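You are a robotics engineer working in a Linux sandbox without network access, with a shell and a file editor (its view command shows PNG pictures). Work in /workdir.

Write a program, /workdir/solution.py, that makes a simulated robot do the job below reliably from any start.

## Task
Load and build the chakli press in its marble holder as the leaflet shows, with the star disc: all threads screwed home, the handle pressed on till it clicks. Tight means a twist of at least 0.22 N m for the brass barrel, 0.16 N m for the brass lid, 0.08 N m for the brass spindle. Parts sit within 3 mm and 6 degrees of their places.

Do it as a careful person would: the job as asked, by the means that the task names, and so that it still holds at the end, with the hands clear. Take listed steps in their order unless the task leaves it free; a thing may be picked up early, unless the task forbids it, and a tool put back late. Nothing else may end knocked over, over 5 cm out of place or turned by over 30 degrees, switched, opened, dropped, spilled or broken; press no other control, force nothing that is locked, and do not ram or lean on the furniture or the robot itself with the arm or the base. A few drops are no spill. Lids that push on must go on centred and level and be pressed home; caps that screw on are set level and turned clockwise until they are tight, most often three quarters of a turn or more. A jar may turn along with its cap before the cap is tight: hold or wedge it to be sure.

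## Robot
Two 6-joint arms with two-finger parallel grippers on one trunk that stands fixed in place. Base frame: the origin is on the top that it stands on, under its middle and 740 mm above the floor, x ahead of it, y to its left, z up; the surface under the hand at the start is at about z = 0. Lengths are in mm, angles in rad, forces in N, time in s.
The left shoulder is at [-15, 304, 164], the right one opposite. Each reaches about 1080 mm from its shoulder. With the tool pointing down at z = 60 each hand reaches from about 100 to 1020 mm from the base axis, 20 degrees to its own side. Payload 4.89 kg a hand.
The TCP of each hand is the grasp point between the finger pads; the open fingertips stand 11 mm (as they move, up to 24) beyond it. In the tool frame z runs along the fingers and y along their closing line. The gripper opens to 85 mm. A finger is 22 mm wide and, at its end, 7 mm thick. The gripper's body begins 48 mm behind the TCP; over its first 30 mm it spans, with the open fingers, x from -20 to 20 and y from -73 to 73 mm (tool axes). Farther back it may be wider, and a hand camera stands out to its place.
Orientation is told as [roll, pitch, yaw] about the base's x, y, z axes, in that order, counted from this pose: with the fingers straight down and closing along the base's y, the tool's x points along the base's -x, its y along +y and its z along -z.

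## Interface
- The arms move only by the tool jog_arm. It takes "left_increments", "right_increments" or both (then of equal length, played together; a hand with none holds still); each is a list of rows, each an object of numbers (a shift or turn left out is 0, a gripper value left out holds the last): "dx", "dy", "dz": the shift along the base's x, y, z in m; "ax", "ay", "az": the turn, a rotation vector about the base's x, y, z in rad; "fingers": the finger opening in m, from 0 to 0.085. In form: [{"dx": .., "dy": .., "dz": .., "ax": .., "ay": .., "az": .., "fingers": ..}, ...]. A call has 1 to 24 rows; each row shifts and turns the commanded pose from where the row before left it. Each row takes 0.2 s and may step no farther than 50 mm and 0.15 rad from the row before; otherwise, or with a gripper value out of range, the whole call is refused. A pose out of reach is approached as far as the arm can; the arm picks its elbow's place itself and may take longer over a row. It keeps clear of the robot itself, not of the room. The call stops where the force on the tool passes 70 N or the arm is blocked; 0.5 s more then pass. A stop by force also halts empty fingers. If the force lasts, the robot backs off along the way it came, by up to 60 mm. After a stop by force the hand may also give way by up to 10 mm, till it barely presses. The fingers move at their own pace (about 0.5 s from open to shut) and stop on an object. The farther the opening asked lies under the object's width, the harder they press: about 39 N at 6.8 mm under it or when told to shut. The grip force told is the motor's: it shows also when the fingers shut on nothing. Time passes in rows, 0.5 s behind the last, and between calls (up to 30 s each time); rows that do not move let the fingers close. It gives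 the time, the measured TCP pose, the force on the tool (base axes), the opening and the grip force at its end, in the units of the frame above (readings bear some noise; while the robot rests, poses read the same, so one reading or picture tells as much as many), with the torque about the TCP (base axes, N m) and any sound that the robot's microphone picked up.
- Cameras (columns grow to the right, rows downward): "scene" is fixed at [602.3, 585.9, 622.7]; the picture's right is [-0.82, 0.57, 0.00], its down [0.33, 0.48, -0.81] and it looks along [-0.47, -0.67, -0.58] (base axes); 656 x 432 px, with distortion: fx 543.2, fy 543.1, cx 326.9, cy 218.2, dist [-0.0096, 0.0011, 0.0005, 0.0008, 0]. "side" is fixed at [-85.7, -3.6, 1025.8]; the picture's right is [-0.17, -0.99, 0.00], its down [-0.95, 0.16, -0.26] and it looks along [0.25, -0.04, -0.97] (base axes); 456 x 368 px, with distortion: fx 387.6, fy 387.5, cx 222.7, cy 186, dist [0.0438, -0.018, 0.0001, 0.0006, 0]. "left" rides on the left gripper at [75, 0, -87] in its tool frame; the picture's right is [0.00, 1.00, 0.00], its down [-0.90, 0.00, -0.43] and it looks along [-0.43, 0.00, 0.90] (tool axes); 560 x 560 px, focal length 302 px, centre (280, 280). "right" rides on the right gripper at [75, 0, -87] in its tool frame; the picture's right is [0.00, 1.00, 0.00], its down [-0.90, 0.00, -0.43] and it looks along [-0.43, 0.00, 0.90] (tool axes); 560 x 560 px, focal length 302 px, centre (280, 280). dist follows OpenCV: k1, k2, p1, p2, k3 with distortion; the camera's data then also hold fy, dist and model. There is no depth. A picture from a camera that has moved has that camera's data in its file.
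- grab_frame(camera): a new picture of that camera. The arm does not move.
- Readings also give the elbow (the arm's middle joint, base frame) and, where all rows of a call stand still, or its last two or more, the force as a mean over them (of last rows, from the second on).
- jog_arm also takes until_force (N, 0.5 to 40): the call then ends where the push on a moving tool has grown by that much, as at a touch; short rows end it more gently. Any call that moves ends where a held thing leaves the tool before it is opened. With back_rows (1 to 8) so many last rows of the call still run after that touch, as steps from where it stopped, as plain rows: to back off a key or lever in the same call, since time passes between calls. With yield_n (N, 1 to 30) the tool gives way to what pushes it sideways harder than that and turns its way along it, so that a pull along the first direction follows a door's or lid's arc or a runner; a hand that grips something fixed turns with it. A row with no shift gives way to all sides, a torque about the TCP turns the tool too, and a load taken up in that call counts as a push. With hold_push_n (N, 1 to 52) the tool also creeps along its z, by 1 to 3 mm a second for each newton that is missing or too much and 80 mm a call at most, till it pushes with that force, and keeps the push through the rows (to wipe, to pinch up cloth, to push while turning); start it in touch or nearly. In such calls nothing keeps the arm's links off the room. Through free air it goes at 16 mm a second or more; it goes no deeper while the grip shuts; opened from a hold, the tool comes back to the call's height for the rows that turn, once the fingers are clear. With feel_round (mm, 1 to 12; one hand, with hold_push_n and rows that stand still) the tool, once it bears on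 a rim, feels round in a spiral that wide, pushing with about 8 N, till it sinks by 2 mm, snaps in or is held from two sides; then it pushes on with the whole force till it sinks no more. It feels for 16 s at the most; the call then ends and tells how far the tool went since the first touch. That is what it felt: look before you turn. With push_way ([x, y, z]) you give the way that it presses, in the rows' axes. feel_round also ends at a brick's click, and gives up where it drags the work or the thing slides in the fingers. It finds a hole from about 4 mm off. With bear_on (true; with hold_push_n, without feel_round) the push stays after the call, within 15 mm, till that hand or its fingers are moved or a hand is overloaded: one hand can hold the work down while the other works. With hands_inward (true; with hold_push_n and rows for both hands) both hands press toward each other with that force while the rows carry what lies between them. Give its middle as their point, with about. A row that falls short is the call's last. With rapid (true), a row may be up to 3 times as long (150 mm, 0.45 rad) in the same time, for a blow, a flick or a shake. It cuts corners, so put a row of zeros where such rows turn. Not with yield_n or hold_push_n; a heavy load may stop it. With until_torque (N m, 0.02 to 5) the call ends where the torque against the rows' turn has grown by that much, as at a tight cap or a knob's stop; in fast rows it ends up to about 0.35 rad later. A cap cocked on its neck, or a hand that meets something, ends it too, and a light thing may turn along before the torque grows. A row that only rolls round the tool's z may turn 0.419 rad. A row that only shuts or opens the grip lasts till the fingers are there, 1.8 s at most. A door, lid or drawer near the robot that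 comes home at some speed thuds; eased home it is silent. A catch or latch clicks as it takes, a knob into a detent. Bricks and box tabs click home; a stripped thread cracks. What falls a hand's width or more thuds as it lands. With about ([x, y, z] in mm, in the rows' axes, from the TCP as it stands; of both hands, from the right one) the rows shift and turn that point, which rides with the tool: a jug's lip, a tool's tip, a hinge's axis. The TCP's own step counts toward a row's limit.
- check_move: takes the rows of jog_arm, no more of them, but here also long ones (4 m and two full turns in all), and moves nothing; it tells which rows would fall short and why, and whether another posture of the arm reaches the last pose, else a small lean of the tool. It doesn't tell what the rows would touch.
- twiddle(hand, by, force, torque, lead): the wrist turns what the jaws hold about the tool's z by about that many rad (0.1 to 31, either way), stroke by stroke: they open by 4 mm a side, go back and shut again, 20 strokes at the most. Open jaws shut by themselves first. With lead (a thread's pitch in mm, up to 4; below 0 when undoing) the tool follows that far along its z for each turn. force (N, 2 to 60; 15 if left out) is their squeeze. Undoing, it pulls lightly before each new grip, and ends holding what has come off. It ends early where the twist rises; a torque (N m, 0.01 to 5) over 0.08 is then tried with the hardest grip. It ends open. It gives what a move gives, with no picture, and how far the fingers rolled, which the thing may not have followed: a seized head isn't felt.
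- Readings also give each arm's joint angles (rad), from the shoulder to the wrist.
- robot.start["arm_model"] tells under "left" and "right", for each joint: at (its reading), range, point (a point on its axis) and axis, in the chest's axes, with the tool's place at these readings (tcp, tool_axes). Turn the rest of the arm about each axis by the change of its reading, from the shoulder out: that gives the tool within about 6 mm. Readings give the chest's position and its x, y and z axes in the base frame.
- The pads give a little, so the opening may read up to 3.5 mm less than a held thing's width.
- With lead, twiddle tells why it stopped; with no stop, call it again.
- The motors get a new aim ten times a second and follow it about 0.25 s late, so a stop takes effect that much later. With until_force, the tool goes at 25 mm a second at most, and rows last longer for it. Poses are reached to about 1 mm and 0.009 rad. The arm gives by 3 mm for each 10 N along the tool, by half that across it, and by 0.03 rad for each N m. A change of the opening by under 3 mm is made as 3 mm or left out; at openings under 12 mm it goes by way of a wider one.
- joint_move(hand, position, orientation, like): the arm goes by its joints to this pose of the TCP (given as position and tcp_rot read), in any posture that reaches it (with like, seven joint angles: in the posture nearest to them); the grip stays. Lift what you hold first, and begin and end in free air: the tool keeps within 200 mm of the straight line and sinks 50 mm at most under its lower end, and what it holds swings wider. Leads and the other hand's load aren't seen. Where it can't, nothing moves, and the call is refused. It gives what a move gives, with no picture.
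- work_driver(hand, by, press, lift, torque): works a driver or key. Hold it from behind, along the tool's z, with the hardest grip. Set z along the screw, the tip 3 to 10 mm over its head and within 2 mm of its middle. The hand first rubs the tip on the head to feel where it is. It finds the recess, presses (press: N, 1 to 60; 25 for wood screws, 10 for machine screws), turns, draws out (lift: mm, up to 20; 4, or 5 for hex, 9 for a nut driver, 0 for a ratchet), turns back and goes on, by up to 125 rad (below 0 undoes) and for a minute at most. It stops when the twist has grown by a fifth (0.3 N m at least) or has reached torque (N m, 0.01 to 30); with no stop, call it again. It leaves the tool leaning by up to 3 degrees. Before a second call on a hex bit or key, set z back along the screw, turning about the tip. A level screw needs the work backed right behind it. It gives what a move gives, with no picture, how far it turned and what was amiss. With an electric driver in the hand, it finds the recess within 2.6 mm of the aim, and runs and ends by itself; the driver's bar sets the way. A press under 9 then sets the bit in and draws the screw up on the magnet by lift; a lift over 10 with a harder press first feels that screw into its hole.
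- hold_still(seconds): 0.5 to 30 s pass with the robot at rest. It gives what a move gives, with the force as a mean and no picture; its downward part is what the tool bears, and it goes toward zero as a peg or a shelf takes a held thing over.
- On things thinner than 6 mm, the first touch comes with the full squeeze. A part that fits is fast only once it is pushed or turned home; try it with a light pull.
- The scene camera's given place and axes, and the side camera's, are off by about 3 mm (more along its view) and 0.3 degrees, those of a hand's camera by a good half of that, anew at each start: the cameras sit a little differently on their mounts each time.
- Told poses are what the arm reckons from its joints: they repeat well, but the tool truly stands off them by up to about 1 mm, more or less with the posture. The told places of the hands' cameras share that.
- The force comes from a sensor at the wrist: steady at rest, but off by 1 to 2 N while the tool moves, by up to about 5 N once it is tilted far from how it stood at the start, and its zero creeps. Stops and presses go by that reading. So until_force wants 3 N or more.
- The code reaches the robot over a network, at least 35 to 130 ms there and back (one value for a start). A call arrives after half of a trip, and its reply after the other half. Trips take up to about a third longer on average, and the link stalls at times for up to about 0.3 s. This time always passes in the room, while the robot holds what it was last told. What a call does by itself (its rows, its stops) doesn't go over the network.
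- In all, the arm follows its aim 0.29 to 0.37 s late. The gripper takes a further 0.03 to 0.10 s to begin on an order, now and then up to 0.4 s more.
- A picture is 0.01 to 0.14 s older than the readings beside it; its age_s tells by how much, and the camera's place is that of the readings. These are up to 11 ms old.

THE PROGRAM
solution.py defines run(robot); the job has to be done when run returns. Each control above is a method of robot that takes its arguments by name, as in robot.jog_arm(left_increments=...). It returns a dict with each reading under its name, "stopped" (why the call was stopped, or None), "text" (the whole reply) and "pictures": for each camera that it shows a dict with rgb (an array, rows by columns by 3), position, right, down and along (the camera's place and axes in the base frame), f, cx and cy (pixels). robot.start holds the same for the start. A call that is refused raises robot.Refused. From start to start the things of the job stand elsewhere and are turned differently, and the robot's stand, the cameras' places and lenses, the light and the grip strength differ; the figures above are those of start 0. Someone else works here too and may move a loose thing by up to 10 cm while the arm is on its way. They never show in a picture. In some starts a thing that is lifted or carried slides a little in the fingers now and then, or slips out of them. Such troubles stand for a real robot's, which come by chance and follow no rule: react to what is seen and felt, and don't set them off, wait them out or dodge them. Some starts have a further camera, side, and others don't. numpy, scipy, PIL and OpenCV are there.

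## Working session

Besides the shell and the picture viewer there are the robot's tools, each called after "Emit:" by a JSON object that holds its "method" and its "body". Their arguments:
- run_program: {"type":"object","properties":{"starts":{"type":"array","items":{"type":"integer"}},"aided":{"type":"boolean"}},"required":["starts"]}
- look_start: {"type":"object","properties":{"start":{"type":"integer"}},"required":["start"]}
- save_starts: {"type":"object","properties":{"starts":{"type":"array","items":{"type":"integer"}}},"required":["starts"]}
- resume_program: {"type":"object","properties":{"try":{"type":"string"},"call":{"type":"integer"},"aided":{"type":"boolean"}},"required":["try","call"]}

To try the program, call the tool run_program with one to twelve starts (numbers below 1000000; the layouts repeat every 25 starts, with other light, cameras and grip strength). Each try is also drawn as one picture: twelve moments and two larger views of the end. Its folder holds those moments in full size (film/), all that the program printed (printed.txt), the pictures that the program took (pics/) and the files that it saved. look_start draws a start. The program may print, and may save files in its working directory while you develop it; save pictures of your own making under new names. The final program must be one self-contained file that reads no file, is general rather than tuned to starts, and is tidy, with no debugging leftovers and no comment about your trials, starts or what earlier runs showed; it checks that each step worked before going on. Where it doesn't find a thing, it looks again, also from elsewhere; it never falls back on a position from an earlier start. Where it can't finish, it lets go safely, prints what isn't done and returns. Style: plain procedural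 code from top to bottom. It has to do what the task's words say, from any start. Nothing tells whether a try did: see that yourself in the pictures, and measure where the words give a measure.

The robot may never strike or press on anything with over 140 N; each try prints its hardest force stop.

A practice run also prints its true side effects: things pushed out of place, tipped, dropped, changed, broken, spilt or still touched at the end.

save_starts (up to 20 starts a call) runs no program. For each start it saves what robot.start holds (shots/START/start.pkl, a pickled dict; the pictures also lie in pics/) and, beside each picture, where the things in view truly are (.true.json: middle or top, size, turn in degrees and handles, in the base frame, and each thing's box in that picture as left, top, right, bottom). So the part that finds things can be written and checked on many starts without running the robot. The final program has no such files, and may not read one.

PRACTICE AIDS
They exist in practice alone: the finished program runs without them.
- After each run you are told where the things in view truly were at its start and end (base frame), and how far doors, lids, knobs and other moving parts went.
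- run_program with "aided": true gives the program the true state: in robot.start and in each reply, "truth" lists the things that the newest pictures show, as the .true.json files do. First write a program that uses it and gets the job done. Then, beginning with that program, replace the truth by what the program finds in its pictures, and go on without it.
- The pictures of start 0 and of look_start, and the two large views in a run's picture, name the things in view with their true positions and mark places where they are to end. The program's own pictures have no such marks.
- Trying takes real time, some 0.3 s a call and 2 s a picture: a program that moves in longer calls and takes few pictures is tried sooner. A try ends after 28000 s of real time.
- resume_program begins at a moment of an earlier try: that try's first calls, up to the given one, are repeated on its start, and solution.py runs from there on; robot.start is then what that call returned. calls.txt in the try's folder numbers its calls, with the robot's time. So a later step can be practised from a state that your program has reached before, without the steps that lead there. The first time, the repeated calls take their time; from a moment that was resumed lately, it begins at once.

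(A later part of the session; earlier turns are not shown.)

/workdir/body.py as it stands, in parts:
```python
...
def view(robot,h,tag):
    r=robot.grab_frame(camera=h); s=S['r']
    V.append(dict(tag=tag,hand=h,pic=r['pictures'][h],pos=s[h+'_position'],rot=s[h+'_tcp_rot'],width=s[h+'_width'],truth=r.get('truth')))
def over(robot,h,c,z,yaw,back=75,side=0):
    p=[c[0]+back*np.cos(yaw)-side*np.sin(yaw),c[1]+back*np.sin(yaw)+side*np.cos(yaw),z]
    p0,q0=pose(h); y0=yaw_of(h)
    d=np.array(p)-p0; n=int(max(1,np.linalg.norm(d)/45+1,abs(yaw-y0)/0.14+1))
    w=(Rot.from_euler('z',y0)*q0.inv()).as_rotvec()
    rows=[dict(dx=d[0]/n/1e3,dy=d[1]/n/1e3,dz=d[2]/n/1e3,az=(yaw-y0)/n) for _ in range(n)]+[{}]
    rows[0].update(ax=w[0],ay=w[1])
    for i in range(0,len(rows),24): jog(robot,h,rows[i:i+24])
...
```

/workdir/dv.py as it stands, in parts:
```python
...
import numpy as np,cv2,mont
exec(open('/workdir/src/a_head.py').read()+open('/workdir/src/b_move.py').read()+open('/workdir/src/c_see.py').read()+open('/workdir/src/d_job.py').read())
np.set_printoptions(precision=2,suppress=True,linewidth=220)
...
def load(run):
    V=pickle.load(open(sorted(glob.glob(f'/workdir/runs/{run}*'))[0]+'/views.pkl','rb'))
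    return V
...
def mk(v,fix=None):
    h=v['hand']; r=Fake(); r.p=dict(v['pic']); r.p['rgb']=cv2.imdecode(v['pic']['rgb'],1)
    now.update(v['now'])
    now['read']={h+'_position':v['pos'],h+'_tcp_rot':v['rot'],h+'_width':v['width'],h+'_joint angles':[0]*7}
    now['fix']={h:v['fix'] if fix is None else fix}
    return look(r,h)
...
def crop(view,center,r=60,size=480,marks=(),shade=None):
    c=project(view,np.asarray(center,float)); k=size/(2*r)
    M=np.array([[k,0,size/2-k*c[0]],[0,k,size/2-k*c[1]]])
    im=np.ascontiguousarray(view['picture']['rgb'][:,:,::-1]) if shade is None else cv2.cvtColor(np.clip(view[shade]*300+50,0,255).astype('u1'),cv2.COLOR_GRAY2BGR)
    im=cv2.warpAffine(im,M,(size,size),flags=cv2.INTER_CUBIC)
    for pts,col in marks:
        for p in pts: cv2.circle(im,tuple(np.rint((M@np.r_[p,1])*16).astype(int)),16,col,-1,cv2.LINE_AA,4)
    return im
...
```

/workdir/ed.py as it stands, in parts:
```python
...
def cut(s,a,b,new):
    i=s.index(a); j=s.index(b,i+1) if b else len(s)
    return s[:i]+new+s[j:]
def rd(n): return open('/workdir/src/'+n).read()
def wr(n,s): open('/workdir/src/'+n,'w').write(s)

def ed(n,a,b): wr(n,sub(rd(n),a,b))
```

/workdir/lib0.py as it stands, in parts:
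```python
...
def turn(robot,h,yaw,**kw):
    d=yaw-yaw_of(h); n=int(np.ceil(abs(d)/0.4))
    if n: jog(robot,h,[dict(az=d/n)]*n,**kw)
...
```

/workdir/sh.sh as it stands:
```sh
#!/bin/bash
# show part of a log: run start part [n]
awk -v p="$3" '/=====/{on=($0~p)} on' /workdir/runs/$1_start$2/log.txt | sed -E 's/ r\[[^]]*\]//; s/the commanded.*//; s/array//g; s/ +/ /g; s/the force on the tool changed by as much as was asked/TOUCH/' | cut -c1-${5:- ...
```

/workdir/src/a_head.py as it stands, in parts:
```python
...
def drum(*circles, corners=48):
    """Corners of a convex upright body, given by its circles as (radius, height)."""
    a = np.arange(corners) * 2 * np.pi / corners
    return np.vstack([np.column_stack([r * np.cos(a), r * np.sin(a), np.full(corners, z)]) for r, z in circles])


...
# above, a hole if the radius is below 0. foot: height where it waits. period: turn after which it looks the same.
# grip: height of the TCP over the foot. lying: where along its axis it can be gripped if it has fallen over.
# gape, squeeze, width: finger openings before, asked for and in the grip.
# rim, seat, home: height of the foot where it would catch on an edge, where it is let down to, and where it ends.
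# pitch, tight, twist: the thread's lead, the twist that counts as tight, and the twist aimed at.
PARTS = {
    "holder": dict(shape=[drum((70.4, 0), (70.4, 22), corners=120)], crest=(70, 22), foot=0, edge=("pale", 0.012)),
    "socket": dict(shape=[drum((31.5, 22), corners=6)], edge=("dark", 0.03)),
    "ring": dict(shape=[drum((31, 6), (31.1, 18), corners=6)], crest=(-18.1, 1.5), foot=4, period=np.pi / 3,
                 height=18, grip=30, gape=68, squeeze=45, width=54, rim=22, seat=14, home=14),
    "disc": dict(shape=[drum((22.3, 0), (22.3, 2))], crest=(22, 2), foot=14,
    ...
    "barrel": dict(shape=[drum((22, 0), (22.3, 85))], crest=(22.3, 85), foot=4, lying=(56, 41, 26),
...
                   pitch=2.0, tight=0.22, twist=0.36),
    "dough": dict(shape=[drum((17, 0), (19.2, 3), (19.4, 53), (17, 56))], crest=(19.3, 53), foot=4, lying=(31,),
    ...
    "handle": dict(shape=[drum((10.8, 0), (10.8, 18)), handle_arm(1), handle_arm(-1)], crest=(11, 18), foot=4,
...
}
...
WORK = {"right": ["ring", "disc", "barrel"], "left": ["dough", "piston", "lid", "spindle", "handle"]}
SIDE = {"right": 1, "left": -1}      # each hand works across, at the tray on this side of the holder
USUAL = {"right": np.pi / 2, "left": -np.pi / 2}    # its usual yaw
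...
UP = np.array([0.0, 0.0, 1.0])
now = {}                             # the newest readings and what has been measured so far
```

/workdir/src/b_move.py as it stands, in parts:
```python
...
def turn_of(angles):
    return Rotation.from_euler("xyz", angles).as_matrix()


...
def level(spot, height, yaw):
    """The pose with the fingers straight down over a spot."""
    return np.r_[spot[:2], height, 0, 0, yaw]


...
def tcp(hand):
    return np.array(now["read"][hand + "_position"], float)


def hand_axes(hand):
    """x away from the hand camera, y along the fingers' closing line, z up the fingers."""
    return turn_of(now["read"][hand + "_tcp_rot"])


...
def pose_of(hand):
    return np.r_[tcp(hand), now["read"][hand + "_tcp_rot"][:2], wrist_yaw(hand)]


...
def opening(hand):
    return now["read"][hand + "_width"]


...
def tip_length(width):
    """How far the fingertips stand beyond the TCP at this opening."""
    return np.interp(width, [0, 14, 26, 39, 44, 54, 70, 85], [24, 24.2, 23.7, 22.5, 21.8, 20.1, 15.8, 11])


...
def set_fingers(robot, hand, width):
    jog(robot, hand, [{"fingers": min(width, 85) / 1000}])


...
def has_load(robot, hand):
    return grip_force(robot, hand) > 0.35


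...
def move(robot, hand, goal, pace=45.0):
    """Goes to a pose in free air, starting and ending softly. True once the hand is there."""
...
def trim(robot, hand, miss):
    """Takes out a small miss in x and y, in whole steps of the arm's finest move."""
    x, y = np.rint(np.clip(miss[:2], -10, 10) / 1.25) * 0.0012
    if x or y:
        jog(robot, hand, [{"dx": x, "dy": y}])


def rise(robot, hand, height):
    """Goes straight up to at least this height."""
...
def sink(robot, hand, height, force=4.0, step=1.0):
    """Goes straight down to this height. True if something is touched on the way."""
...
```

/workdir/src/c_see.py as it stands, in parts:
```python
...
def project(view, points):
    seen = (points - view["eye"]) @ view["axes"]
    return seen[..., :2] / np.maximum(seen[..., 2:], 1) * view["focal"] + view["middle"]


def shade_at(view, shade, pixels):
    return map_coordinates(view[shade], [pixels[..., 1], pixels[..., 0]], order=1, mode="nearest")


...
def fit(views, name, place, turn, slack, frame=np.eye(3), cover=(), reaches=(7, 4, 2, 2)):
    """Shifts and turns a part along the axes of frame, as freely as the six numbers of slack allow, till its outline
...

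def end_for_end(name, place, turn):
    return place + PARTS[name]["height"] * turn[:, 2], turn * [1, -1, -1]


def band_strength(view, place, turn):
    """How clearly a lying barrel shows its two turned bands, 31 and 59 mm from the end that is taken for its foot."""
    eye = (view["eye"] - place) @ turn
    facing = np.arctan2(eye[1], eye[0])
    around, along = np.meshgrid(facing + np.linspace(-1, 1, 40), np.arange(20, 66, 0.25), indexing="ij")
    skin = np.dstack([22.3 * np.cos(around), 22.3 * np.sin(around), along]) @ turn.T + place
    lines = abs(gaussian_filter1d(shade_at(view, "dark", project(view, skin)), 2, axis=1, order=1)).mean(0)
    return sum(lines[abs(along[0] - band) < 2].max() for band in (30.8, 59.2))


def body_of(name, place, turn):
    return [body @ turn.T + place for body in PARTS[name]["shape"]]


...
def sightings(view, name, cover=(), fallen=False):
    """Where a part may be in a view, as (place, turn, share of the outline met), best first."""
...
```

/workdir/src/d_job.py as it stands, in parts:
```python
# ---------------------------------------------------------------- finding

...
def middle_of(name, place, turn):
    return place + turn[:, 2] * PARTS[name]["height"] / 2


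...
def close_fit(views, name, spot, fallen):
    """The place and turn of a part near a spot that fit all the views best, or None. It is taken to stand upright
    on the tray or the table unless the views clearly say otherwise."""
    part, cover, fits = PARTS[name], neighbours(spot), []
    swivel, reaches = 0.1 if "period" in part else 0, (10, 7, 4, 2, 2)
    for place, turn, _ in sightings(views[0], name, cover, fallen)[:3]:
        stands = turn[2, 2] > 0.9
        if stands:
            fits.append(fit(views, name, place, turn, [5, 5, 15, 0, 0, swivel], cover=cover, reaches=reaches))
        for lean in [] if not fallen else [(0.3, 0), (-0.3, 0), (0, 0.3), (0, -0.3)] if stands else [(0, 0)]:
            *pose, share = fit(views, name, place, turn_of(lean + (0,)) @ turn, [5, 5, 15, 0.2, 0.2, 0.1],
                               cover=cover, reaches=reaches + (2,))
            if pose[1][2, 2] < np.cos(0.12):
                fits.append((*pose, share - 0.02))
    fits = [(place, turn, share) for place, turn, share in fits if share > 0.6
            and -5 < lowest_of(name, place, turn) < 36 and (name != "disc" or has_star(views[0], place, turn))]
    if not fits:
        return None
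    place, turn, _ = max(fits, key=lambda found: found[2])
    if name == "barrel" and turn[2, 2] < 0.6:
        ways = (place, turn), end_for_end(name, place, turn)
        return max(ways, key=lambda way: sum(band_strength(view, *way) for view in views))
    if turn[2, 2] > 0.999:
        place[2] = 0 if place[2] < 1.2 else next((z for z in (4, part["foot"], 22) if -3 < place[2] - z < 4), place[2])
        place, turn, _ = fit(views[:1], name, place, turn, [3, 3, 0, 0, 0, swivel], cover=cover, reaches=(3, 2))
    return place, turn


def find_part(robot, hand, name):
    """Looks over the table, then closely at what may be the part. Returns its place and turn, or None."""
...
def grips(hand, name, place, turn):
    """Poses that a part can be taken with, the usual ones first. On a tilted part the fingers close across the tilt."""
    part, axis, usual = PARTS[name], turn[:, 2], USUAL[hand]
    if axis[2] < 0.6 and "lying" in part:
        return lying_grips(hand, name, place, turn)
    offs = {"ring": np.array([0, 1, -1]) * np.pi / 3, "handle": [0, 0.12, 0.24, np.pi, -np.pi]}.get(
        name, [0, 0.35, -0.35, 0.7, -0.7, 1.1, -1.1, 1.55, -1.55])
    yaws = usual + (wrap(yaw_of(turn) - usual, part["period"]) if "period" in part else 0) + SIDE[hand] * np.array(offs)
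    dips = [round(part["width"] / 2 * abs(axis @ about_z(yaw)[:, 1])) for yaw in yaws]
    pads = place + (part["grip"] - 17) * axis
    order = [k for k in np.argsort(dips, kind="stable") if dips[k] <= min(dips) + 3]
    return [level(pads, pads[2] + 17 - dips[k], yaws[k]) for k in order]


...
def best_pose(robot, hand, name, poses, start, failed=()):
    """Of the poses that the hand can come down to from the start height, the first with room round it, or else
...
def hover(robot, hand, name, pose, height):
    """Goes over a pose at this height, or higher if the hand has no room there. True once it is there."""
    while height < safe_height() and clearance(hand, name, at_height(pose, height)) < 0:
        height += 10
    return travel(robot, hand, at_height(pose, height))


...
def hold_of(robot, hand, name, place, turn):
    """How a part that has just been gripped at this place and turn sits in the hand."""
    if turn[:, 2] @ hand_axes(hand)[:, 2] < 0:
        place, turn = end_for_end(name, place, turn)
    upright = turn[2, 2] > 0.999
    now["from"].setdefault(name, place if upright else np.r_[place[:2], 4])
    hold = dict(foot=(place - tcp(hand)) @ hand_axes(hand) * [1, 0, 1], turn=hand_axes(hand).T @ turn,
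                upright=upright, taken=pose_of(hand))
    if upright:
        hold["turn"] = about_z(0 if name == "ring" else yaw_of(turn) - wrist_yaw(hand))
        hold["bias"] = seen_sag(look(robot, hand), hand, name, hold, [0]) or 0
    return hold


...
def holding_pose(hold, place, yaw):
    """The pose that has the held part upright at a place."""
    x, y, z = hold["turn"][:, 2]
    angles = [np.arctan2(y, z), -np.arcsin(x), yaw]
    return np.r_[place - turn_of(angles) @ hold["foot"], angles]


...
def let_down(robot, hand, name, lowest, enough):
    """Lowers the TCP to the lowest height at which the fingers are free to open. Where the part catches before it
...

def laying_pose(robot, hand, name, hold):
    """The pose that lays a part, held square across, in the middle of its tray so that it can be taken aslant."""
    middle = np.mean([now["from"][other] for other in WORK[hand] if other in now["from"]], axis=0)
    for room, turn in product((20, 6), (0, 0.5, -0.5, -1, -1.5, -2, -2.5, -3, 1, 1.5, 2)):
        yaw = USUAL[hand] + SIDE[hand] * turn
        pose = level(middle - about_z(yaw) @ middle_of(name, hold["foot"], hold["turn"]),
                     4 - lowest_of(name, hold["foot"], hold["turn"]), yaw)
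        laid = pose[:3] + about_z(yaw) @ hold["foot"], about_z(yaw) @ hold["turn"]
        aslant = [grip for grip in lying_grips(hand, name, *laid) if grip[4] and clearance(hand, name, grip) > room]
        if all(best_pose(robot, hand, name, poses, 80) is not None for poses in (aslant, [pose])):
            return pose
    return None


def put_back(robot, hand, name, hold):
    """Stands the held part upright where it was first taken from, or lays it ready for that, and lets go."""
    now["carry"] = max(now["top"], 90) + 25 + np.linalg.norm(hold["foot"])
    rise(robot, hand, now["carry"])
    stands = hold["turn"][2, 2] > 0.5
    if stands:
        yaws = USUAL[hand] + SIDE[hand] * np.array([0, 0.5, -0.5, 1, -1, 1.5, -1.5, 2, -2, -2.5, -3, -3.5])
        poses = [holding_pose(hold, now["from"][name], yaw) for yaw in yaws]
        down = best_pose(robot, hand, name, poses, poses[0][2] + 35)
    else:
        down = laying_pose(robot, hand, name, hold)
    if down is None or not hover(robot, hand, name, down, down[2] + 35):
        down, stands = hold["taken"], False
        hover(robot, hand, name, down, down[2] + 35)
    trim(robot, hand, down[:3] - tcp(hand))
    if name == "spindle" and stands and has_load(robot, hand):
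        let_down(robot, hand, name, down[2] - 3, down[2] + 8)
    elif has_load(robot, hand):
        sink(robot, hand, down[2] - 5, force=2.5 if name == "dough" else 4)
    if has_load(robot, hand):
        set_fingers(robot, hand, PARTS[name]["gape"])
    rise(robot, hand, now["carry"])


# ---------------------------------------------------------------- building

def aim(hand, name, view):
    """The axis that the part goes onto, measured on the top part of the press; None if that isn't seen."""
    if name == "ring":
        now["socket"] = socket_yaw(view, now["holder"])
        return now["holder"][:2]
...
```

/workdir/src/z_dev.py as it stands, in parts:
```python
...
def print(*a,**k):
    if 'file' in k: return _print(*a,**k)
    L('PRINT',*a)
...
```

```bash
cd /workdir && cp -r src src_bak6 && python3 - <<'E'
from ed import *
ed('a_head.py','''# grip: height of the TCP over the foot. lying: where along its axis it can be gripped if it has fallen over.
''','''# grip: height of the TCP over the foot. lying: where along its axis it can be gripped if it has fallen over.
# bands: heights of the lines round it that tell its top from its foot.
''')
ed('a_head.py','''height=85, grip=76, gape=62, squeeze=35, width=44.5, rim=32, seat=25, home=19,
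                   pitch=2.0, tight=0.22, twist=0.36),''','''height=85, grip=76, gape=62, squeeze=35, width=44.5, rim=32, seat=25, home=19,
                   pitch=2.0, tight=0.22, twist=0.36, bands=(30.8, 59.2)),''')
ed('a_head.py','''period=np.pi, height=18, grip=28, gape=38, squeeze=13, width=22, rim=186, seat=175, home=174),''',
'''height=18, grip=28, gape=38, squeeze=12, width=20, rim=186, seat=175, home=174,
                   period=np.pi, bands=(13.5,)),''')
s=rd('c_see.py')
s=cut(s,'def band_strength','def body_of','''def band_strength(view, name, place, turn):
    """How clearly a lying part shows its bands where they belong."""
    part, eye = PARTS[name], (view["eye"] - place) @ turn
    facing, radius = np.arctan2(eye[1], eye[0]), part["crest"][0]
    around, along = np.meshgrid(facing + np.linspace(-1, 1, 40), np.arange(0, part["height"], 0.25), indexing="ij")
    skin = np.dstack([radius * np.cos(around), radius * np.sin(around), along]) @ turn.T + place
    lines = abs(gaussian_filter1d(shade_at(view, "dark", project(view, skin)), 2, axis=1, order=1)).mean(0)
    return sum(lines[abs(along[0] - band) < 2].max() for band in part["bands"])


''')
wr('c_see.py',s)
ed('d_job.py','''                fits.append((*pose, share - 0.02))
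''','''                fits.append((*pose, share - 0.02))
        if fallen and name == "handle":
            on_side = turn @ turn_of([np.pi / 2, 0, 0])
            foot = middle_of(name, place, turn) - on_side[:, 2] * part["height"] / 2
            fits.append(fit(views, name, foot, on_side, [5, 5, 15, 0, 0, swivel], reaches=reaches))
''')
ed('d_job.py','''    if name == "barrel" and turn[2, 2] < 0.6:''','''    if "bands" in part and turn[2, 2] < 0.6:''')
ed('d_job.py','band_strength(view, *way)','band_strength(view, name, *way)')
E
cat ed.py; sed -n '/^def band_strength/,/^def lowest_of/p' src/c_see.py
cat > x.py <<'E'
from dv import *
for d in sorted(glob.glob('runs/0[3-6]*_start*')):
    try: V=pickle.load(open(d+'/views.pkl','rb'))
    except Exception: continue
    V=[v for v in V if v['part']=='handle' and v['tag']=='close_views']
    if len(V)<=2: continue
    V=V[2:]
    for i in range(0,len(V)-2,3):
        if 'wooden handle' not in V[i]['truth']: continue
        for v in V[i:i+3]: v['now']['seen']={}
        views=[mk(v) for v in V[i:i+3]]; t=V[i]['truth']['wooden handle']
        r=close_fit(views,'handle',np.array(t['centre']),True)
        if r is None: print(d[5:],None,t['centre'],t['tilt']); continue
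        sh=fit(views,'handle',*r,[0]*6,reaches=(2,))[2]
        b=[[round(band_strength(v,'handle',*w),3) for v in views] for w in (r,end_for_end('handle',*r))] if r[1][2,2]<0.6 else ''
        print(d[5:],middle_of('handle',*r),r[1][:,2],round(sh,2),'TRUE',t['centre'],t['tilt'],np.array(b))
E
python3 x.py 2>&1 | tr -d '\n' | sed 's/\(0[3-6][0-9]_start\)/\n\1/g'
```

```text
def sub(s,a,b):
    assert s.count(a)==1,(s.count(a),a)
    return s.replace(a,b)
def cut(s,a,b,new):
    i=s.index(a); j=s.index(b,i+1) if b else len(s)
    return s[:i]+new+s[j:]
def rd(n): return open('/workdir/src/'+n).read()
def wr(n,s): open('/workdir/src/'+n,'w').write(s)

def ed(n,a,b): wr(n,sub(rd(n),a,b))
def band_strength(view, name, place, turn):
    """How clearly a lying part shows its bands where they belong."""
    part, eye = PARTS[name], (view["eye"] - place) @ turn
    facing, radius = np.arctan2(eye[1], eye[0]), part["crest"][0]
    around, along = np.meshgrid(facing + np.linspace(-1, 1, 40), np.arange(0, part["height"], 0.25), indexing="ij")
    skin = np.dstack([radius * np.cos(around), radius * np.sin(around), along]) @ turn.T + place
    lines = abs(gaussian_filter1d(shade_at(view, "dark", project(view, skin)), 2, axis=1, order=1)).mean(0)
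    return sum(lines[abs(along[0] - band) < 2].max() for band in part["bands"])


def body_of(name, place, turn):
    return [body @ turn.T + place for body in PARTS[name]["shape"]]


def lowest_of(name, place, turn):

034_start44 None [158.0, -238.0, 13.0] 0
034_start44 None [142.0, -235.0, 13.0] 0
034_start46 [  76.04 -218.32   13.  ] [-0. -0.  1.] 0.93 TRUE [76.0, -217.0, 13.0] 0 
034_start46 [ 144.03 -228.65   13.  ] [ 0. -0.  1.] 0.95 TRUE [144.0, -228.0, 13.0] 0 
042_start90 [ 151.87 -230.96   13.  ] [-0. -0.  1.] 0.89 TRUE [153.0, -232.0, 13.0] 180 
042_start90 [  99.31 -216.87   13.  ] [ 0. -0.  1.] 0.84 TRUE [100.0, -218.0, 13.0] 180 
042_start90 [  99.08 -216.79   13.  ] [-0. -0.  1.] 0.9 TRUE [100.0, -218.0, 13.0] 180 
042_start90 [  99.29 -215.33   13.  ] [ 0. -0.  1.] 0.84 TRUE [100.0, -217.0, 13.0] 180 
042_start90 [  98.59 -215.36   13.  ] [-0. -0.  1.] 0.88 TRUE [99.0, -217.0, 13.0] 180 
042_start95 [ 119.93 -216.96   13.  ] [ 0. -0.  1.] 0.94 TRUE [120.0, -218.0, 13.0] 0 
042_start98 [ 116.94 -120.19   16.95] [0.31 0.17 0.94] 0.97 TRUE [117.0, -121.0, 17.0] 18 
042_start98 [  66.38 -229.83   13.  ] [-0. -0.  1.] 0.89 TRUE [66.0, -230.0, 13.0] 0 
049_start110 [  93.01 -221.83   13.  ] [ 0. -0.  1.] 0.87 TRUE [92.0, -222.0, 13.0] 0 
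060_start125 [ 100.16 -230.76   14.18] [-0.99  0.16 -0.  ] 0.94 TRUE [102.0, -230.0, 15.0] 90 [[0.02 0.02 0.02] [0.01 0.01 0.01]]
060_start125 [  98.78 -230.46   15.16] [-0.99  0.17 -0.  ] 0.94 TRUE [100.0, -229.0, 15.0] 90 [[0.02 0.02 0.03] [0.01 0.01 0.01]]
060_start125 [  97.59 -230.1    15.  ] [-0.99  0.16 -0.  ] 0.94 TRUE [99.0, -229.0, 15.0] 90 [[0.02 0.02 0.01] [0.01 0.01 0.01]]
060_start125 [ 138.27 -261.74   14.54] [-1.    0.09 -0.  ] 0.89 TRUE [140.0, -261.0, 15.0] 90 [[0.03 0.02 0.02] [0.01 0.01 0.01]]
060_start125 [ 136.92 -261.73   16.01] [-1.    0.09 -0.  ] 0.88 TRUE [138.0, -261.0, 15.0] 90 [[0.03 0.02 0.02] [0.01 0.01 0.01]]
```

```bash
cd /workdir && cat > x.py <<'E'
from dv import *
ims=[]
def hole(view,place,turn):
    def shade(radii): return shade_at(view,"dark",project(view,drum(*[(r,18) for r in radii])@turn.T+place))
    return np.ptp(np.percentile(shade(range(0,8)),[10,90]))
for d in sorted(glob.glob('runs/0[3-6]*_start*')):
    try: V=pickle.load(open(d+'/views.pkl','rb'))
    except Exception: continue
    V=[v for v in V if v['part']=='handle' and v['tag']=='close_views']
    idx=[0] if V else []
    idx+=list(range(2,len(V)-2,3))
    for i in idx:
        t=V[i]['truth'].get('wooden handle')
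        if not t or 10<t['tilt']<170: continue
        view=mk(V[i]); r=sightings(view,'handle')
        if not r: continue
        print(t['tilt'],round(hole(view,*r[0][:2]),2),end='; ')
        if t['tilt']>170 and len(ims)<4: ims.append(crop(view,t['centre'],r=40,size=260))
cv2.imwrite('v/h.png',np.hstack(ims))
E
python3 x.py
```

```text
0 0.17; 0 0.16; 0 0.09; 0 0.08; 0 0.11; 0 0.15; 0 0.1; 0 0.15; 0 0.1; 0 0.07; 0 0.07; 0 0.08; 0 0.11; 0 0.14; 0 0.06; 0 0.07; 0 0.1; 0 0.17; 0 0.11; 0 0.09; 0 0.11; 0 0.1; 0 0.12; 0 0.03; 0 0.09; 0 0.16; 0 0.12; 0 0.19; 0 0.11; 0 0.06; 0 0.1; 0 0.15; 0 0.17; 0 0.11; 0 0.06; 0 0.08; 0 0.07; 0 0.07; 0 0.14; 0 0.12; 0 0.09; 0 0.09; 0 0.09; 0 0.12; 0 0.16; 0 0.16; 0 0.12; 0 0.09; 0 0.1; 0 0.14; 0 0.14; 180 0.92; 180 0.96; 180 0.95; 180 0.94; 180 0.89; 0 0.1; 0 0.15; 0 0.15; 0 0.11; 0 0.12; 0 0.1; 0 0.14; 0 0.11; 0 0.16; 0 0.11; 0 0.06; 0 0.06; 0 0.09; 0 0.1; 0 0.07; 0 0.14; 0 0.09; 0 0.06; 0 0.09; 0 0.13; 0 0.15; 0 0.11; 0 0.09; 0 0.11; 0 0.09; 0 0.14; 0 0.16; 0 0.12; 0 0.06; 0 0.08; 0 0.09; 0 0.16; 0 0.16; 0 0.15; 0 0.12; 0 0.11; 0 0.05; 0 0.07; 
```

View /workdir/v/h.png

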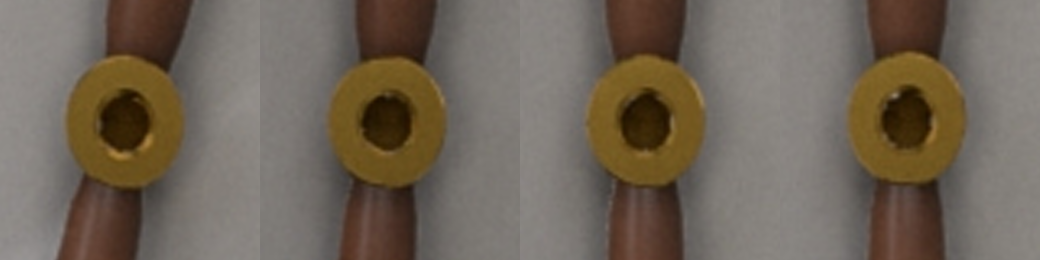

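```bash
cd /workdir && python3 - <<'E'
from ed import *
ed('c_see.py','''def end_for_end(''','''def shows_socket(view, place, turn):
    """Whether the handle at this place shows a dark hole in its hub, as it does when it lies on its back."""
    middle, rim = (shade_at(view, "dark", project(view, drum((r, 18)) @ turn.T + place)) for r in (2.5, 8))
    return np.median(middle) - np.median(rim) > 0.45


def end_for_end(''')
ed('d_job.py','''cover=cover, reaches=(3, 2))
    return place, turn
''','''cover=cover, reaches=(3, 2))
    if fallen and name == "handle" and shows_socket(views[0], place, turn):
        return end_for_end(name, place, turn)
    return place, turn
''')
ed('d_job.py','''    dips = [round(''','''    if axis[2] < 0.6 and name == "handle":
        hub = middle_of(name, place, turn)
        return [level(hub, hub[2] + 3 + tip_length(part["width"]), yaw) for yaw in yaws]
    dips = [round(''')
ed('d_job.py','''    if turn[:, 2] @ hand_axes(hand)[:, 2] < 0:''','''    if name == "dough" and turn[:, 2] @ hand_axes(hand)[:, 2] < 0:''')
ed('d_job.py','''    """The pose that has the held part upright at a place."""
    x, y, z = hold["turn"][:, 2]
    angles = [np.arctan2(y, z), -np.arcsin(x), yaw]''','''    """The pose that has the held part at a place, as nearly upright as the gripper's own width allows."""
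    x, y, z = hold["turn"][:, 2]
    angles = [np.clip(np.arctan2(y, z), -0.97, 0.97), -np.arcsin(x), yaw]''')
ed('d_job.py','''def laying_pose(robot, hand, name, hold):
    """The pose that lays a part, held square across, in the middle of its tray so that it can be taken aslant."""
    middle = np.mean([now["from"][other] for other in WORK[hand] if other in now["from"]], axis=0)
''','''def tray_middle(hand):
    return np.r_[np.mean([now["from"][name][:2] for name in WORK[hand] if name in now["from"]], axis=0), 4]


def laying_pose(robot, hand, name, hold):
    """The pose that lays a part, held square across, in the middle of its tray so that it can be taken aslant."""
''')
ed('d_job.py','pose = level(middle - about_z','pose = level(tray_middle(hand) - about_z')
s=rd('d_job.py')
s=cut(s,'def put_back','# ------','''def put_back(robot, hand, name, hold):
    """Stands the held part upright where it was first taken from, or lays it ready for that, and lets go.
    A handle on its side or back is leant past its edge in the middle of the tray, so that it tips a quarter turn."""
    now["carry"] = max(now["top"], 90) + 25 + np.linalg.norm(hold["foot"])
    rise(robot, hand, now["carry"])
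    stands = hold["turn"][2, 2] > 0.5
    tips_over = name == "handle" and not stands
    if stands or tips_over:
        yaws = USUAL[hand] + SIDE[hand] * np.array([0, 0.5, -0.5, 1, -1, 1.5, -1.5, 2, -2, -2.5, -3, -3.5])
        poses = [holding_pose(hold, tray_middle(hand) + 10 * UP if tips_over else now["from"][name], yaw)
                 for yaw in yaws]
        down = best_pose(robot, hand, name, poses, poses[0][2] + 35)
    else:
        down = laying_pose(robot, hand, name, hold)
    if down is None or not hover(robot, hand, name, down, down[2] + 35):
        down, stands = hold["taken"], False
        hover(robot, hand, name, down, down[2] + 35)
    trim(robot, hand, down[:3] - tcp(hand))
    if name == "spindle" and stands and has_load(robot, hand):
        let_down(robot, hand, name, down[2] - 3, down[2] + 8)
    elif has_load(robot, hand):
        sink(robot, hand, down[2] - 5, force=2.5 if name == "dough" else 4)
    if has_load(robot, hand):
        set_fingers(robot, hand, opening(hand) + 5 if tips_over else PARTS[name]["gape"])
    if tips_over:
        move(robot, hand, pose_of(hand) + np.r_[20 * hand_axes(hand)[:2, 2], 2, 0, 0, 0], pace=3)
    rise(robot, hand, now["carry"])


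''')
wr('d_job.py',s)
E
python3 res.py 060_start125 421; sed -n 419,422p runs/060_start125/calls.txt
```

```text
419 636.2 s grab_frame
420 639.1 s jog_arm
421 640.1 s jog_arm
422 641.0 s jog_arm
```

Emit:
{"method": "resume_program", "body": {"try": "060_start125", "call": 421, "aided": true}}

```text
start 125: the program ran to its end; ended at 878 s after 199 calls; force stops 0; side effects: none; picture: runs/062_start125/film.png
truly, at the start (base frame, mm): marble holder middle [182.0, 2.0, 11.0], turned -83.0 degrees; brass ring middle [239.0, 269.0, 13.0], turned -90.0 degrees; star disc middle [130.0, 227.0, 15.0], turned -90.0 degrees; chilled dough log middle [248.0, -195.0, 32.0], turned -92.0 degrees; brass piston middle [171.0, -192.0, 16.0], turned -92.0 degrees; brass barrel middle [239.0, 182.0, 47.0], turned -90.0 degrees; brass lid middle [164.0, -282.0, 16.0], turned -92.0 degrees; brass spindle middle [244.0, -288.0, 45.0], turned -92.0 degrees; wooden handle middle [91.0, -237.0, 13.0], turned -92.0 degrees; press leaflet middle [483.0, -21.0, 133.0], turned -96.0 degrees; spindle tray middle [171.0, -240.0, 13.0], turned -92.0 degrees
truly, at the end (base frame, mm): marble holder middle [181.0, 2.0, 11.0], turned -83.0 degrees; brass ring middle [181.0, 2.0, 23.0], turned -85.0 degrees; star disc middle [181.0, 1.0, 18.0], turned -93.0 degrees; chilled dough log middle [180.0, 2.0, 47.0], turned -93.0 degrees; brass piston middle [181.0, 2.0, 87.0], turned -94.0 degrees; brass barrel middle [181.0, 2.0, 61.0], turned -102.0 degrees; brass lid middle [181.0, 2.0, 106.0], turned -95.0 degrees; brass spindle middle [181.0, 2.0, 145.0], turned -93.0 degrees; wooden handle middle [181.0, 2.0, 183.0], turned 97.0 degrees; ribbon disc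 middle [105.0, 172.0, 15.0], turned -90.0 degrees; press leaflet middle [483.0, -21.0, 133.0], turned -96.0 degrees; disc tray middle [177.0, 227.0, 7.0], turned -90.0 degrees; spindle tray middle [171.0, -240.0, 13.0], turned -92.0 degrees; sev disc middle [105.0, 282.0, 15.0], turned -90.0 degrees
handle None
```

```bash
cd /workdir && ./sh.sh 062 125 handle 50 200 | grep -vE "check:|sightings"
```

```text
[0] ===== handle t 640.1
[13] find_part handle [100.3, -230.6, 14.8] yaw 80.6 axis [-0.99 0.16 -0. ] tilt 90 TRUE ([102.0, -230.0, 15.0], -100.0, 90, [2.0, 28.0])
[19] sink False to 41.8 p[100.8, -230.3, 41.9] F[0.4, 0.8, 0.3] T[-0.1, 0.04, 0.0] w38.0 g0.1
[20] take handle (([ 0.57, 0. , -27.24]), 3.139) p[100.8, -230.1, 42.0] F[0.3, 1.2, 0.4] T[-0.14, 0.0, 0.0] w18.0 g27.1 TRUE (([ -1.17, -0.12, -36. ]), 91)
[29] best_pose NOTE None clear [-56, -45, -39, 19, -52, 64, -79, 101, -55, -50, 30, 121]
[36] jog 16 {'dz': -0.001} p[100.9, -230.8, 42.0] F[0.3, 0.3, 0.7] T[-0.05, 0.03, 0.01] w18.0 g26.3 TOUCH; 
[36] sink True to 37.0 p[100.9, -230.8, 42.0] F[0.3, 0.3, 0.7] T[-0.05, 0.03, 0.01] w18.0 g26.3
[42] put_back NOTE handle ([101.0, -230.0, 15.0], -99.0, 90, [2.0, 28.0])
[55] find_part handle [99.9, -231.0, 14.7] yaw 80.9 axis [-0.99 0.16 -0. ] tilt 90 TRUE ([101.0, -230.0, 15.0], -99.0, 90, [2.0, 28.0])
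[61] sink False to 41.7 p[99.6, -230.8, 41.9] F[-0.1, 0.7, 0.3] T[-0.07, -0.02, 0.03] w38.4 g0.0
[62] take handle (([ 0.17, 0. , -27.41]), -3.139) p[99.6, -230.8, 42.1] F[-0.2, 0.5, 0.3] T[-0.06, -0.03, 0.02] w18.0 g26.4 TRUE (([ -0.85, 0.21, -36.1 ]), 90)
[71] best_pose NOTE None clear [-56, -45, -39, 19, -52, 64, -79, 102, -55, -50, 30, 122]
[78] jog 17 {'dz': -0.001} p[100.2, -231.0, 42.2] F[0.4, 0.1, 0.2] T[-0.03, 0.04, 0.01] w18.0 g26.2 TOUCH; 
[78] sink True to 37.1 p[100.2, -231.0, 42.2] F[0.4, 0.1, 0.2] T[-0.03, 0.04, 0.01] w18.0 g26.2
[84] put_back NOTE handle ([100.0, -230.0, 15.0], -99.0, 90, [2.0, 28.0])
[97] find_part handle [98.9, -230.7, 14.9] yaw 81.0 axis [-0.99 0.16 -0. ] tilt 90 TRUE ([100.0, -230.0, 15.0], -99.0, 90, [2.0, 28.0])
[116] find_part handle [139.6, -262.7, 16.5] yaw 83.5 axis [-0.99 0.11 -0. ] tilt 90 TRUE ([141.0, -262.0, 15.0], -97.0, 90, [2.0, 28.0])
[123] sink False to 43.5 p[141.1, -262.8, 43.4] F[0.2, 1.1, 0.3] T[-0.15, 0.04, 0.0] w38.4 g0.0
[124] take handle (([ 0.07, 0. , -27.07]), -3.135) p[141.1, -262.8, 43.6] F[0.6, 0.6, 0.4] T[-0.08, 0.08, 0.01] w18.0 g26.8 TRUE (([ -0.7 , -0.08, -37.6 ]), 90)
[132] best_pose [ 160.15 -236.17 29.3 -0.97 -0.01 1.43] clear [-56, -45, -39, 20, -52, 64, -79, 102, -55, -49, 30, 122]
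[140] jog 17 {'dz': -0.001} p[160.2, -236.2, 34.1] F[-0.6, -0.3, -0.2] T[0.04, -0.12, 0.1] w18.0 g25.9 TOUCH; 
[140] sink True to 24.3 p[160.2, -236.2, 34.1] F[-0.6, -0.3, -0.2] T[0.04, -0.12, 0.1] w18.0 g25.9
[146] put_back NOTE handle ([178.0, -239.0, 13.0], 81.0, 0, [4.0, 22.0])
```

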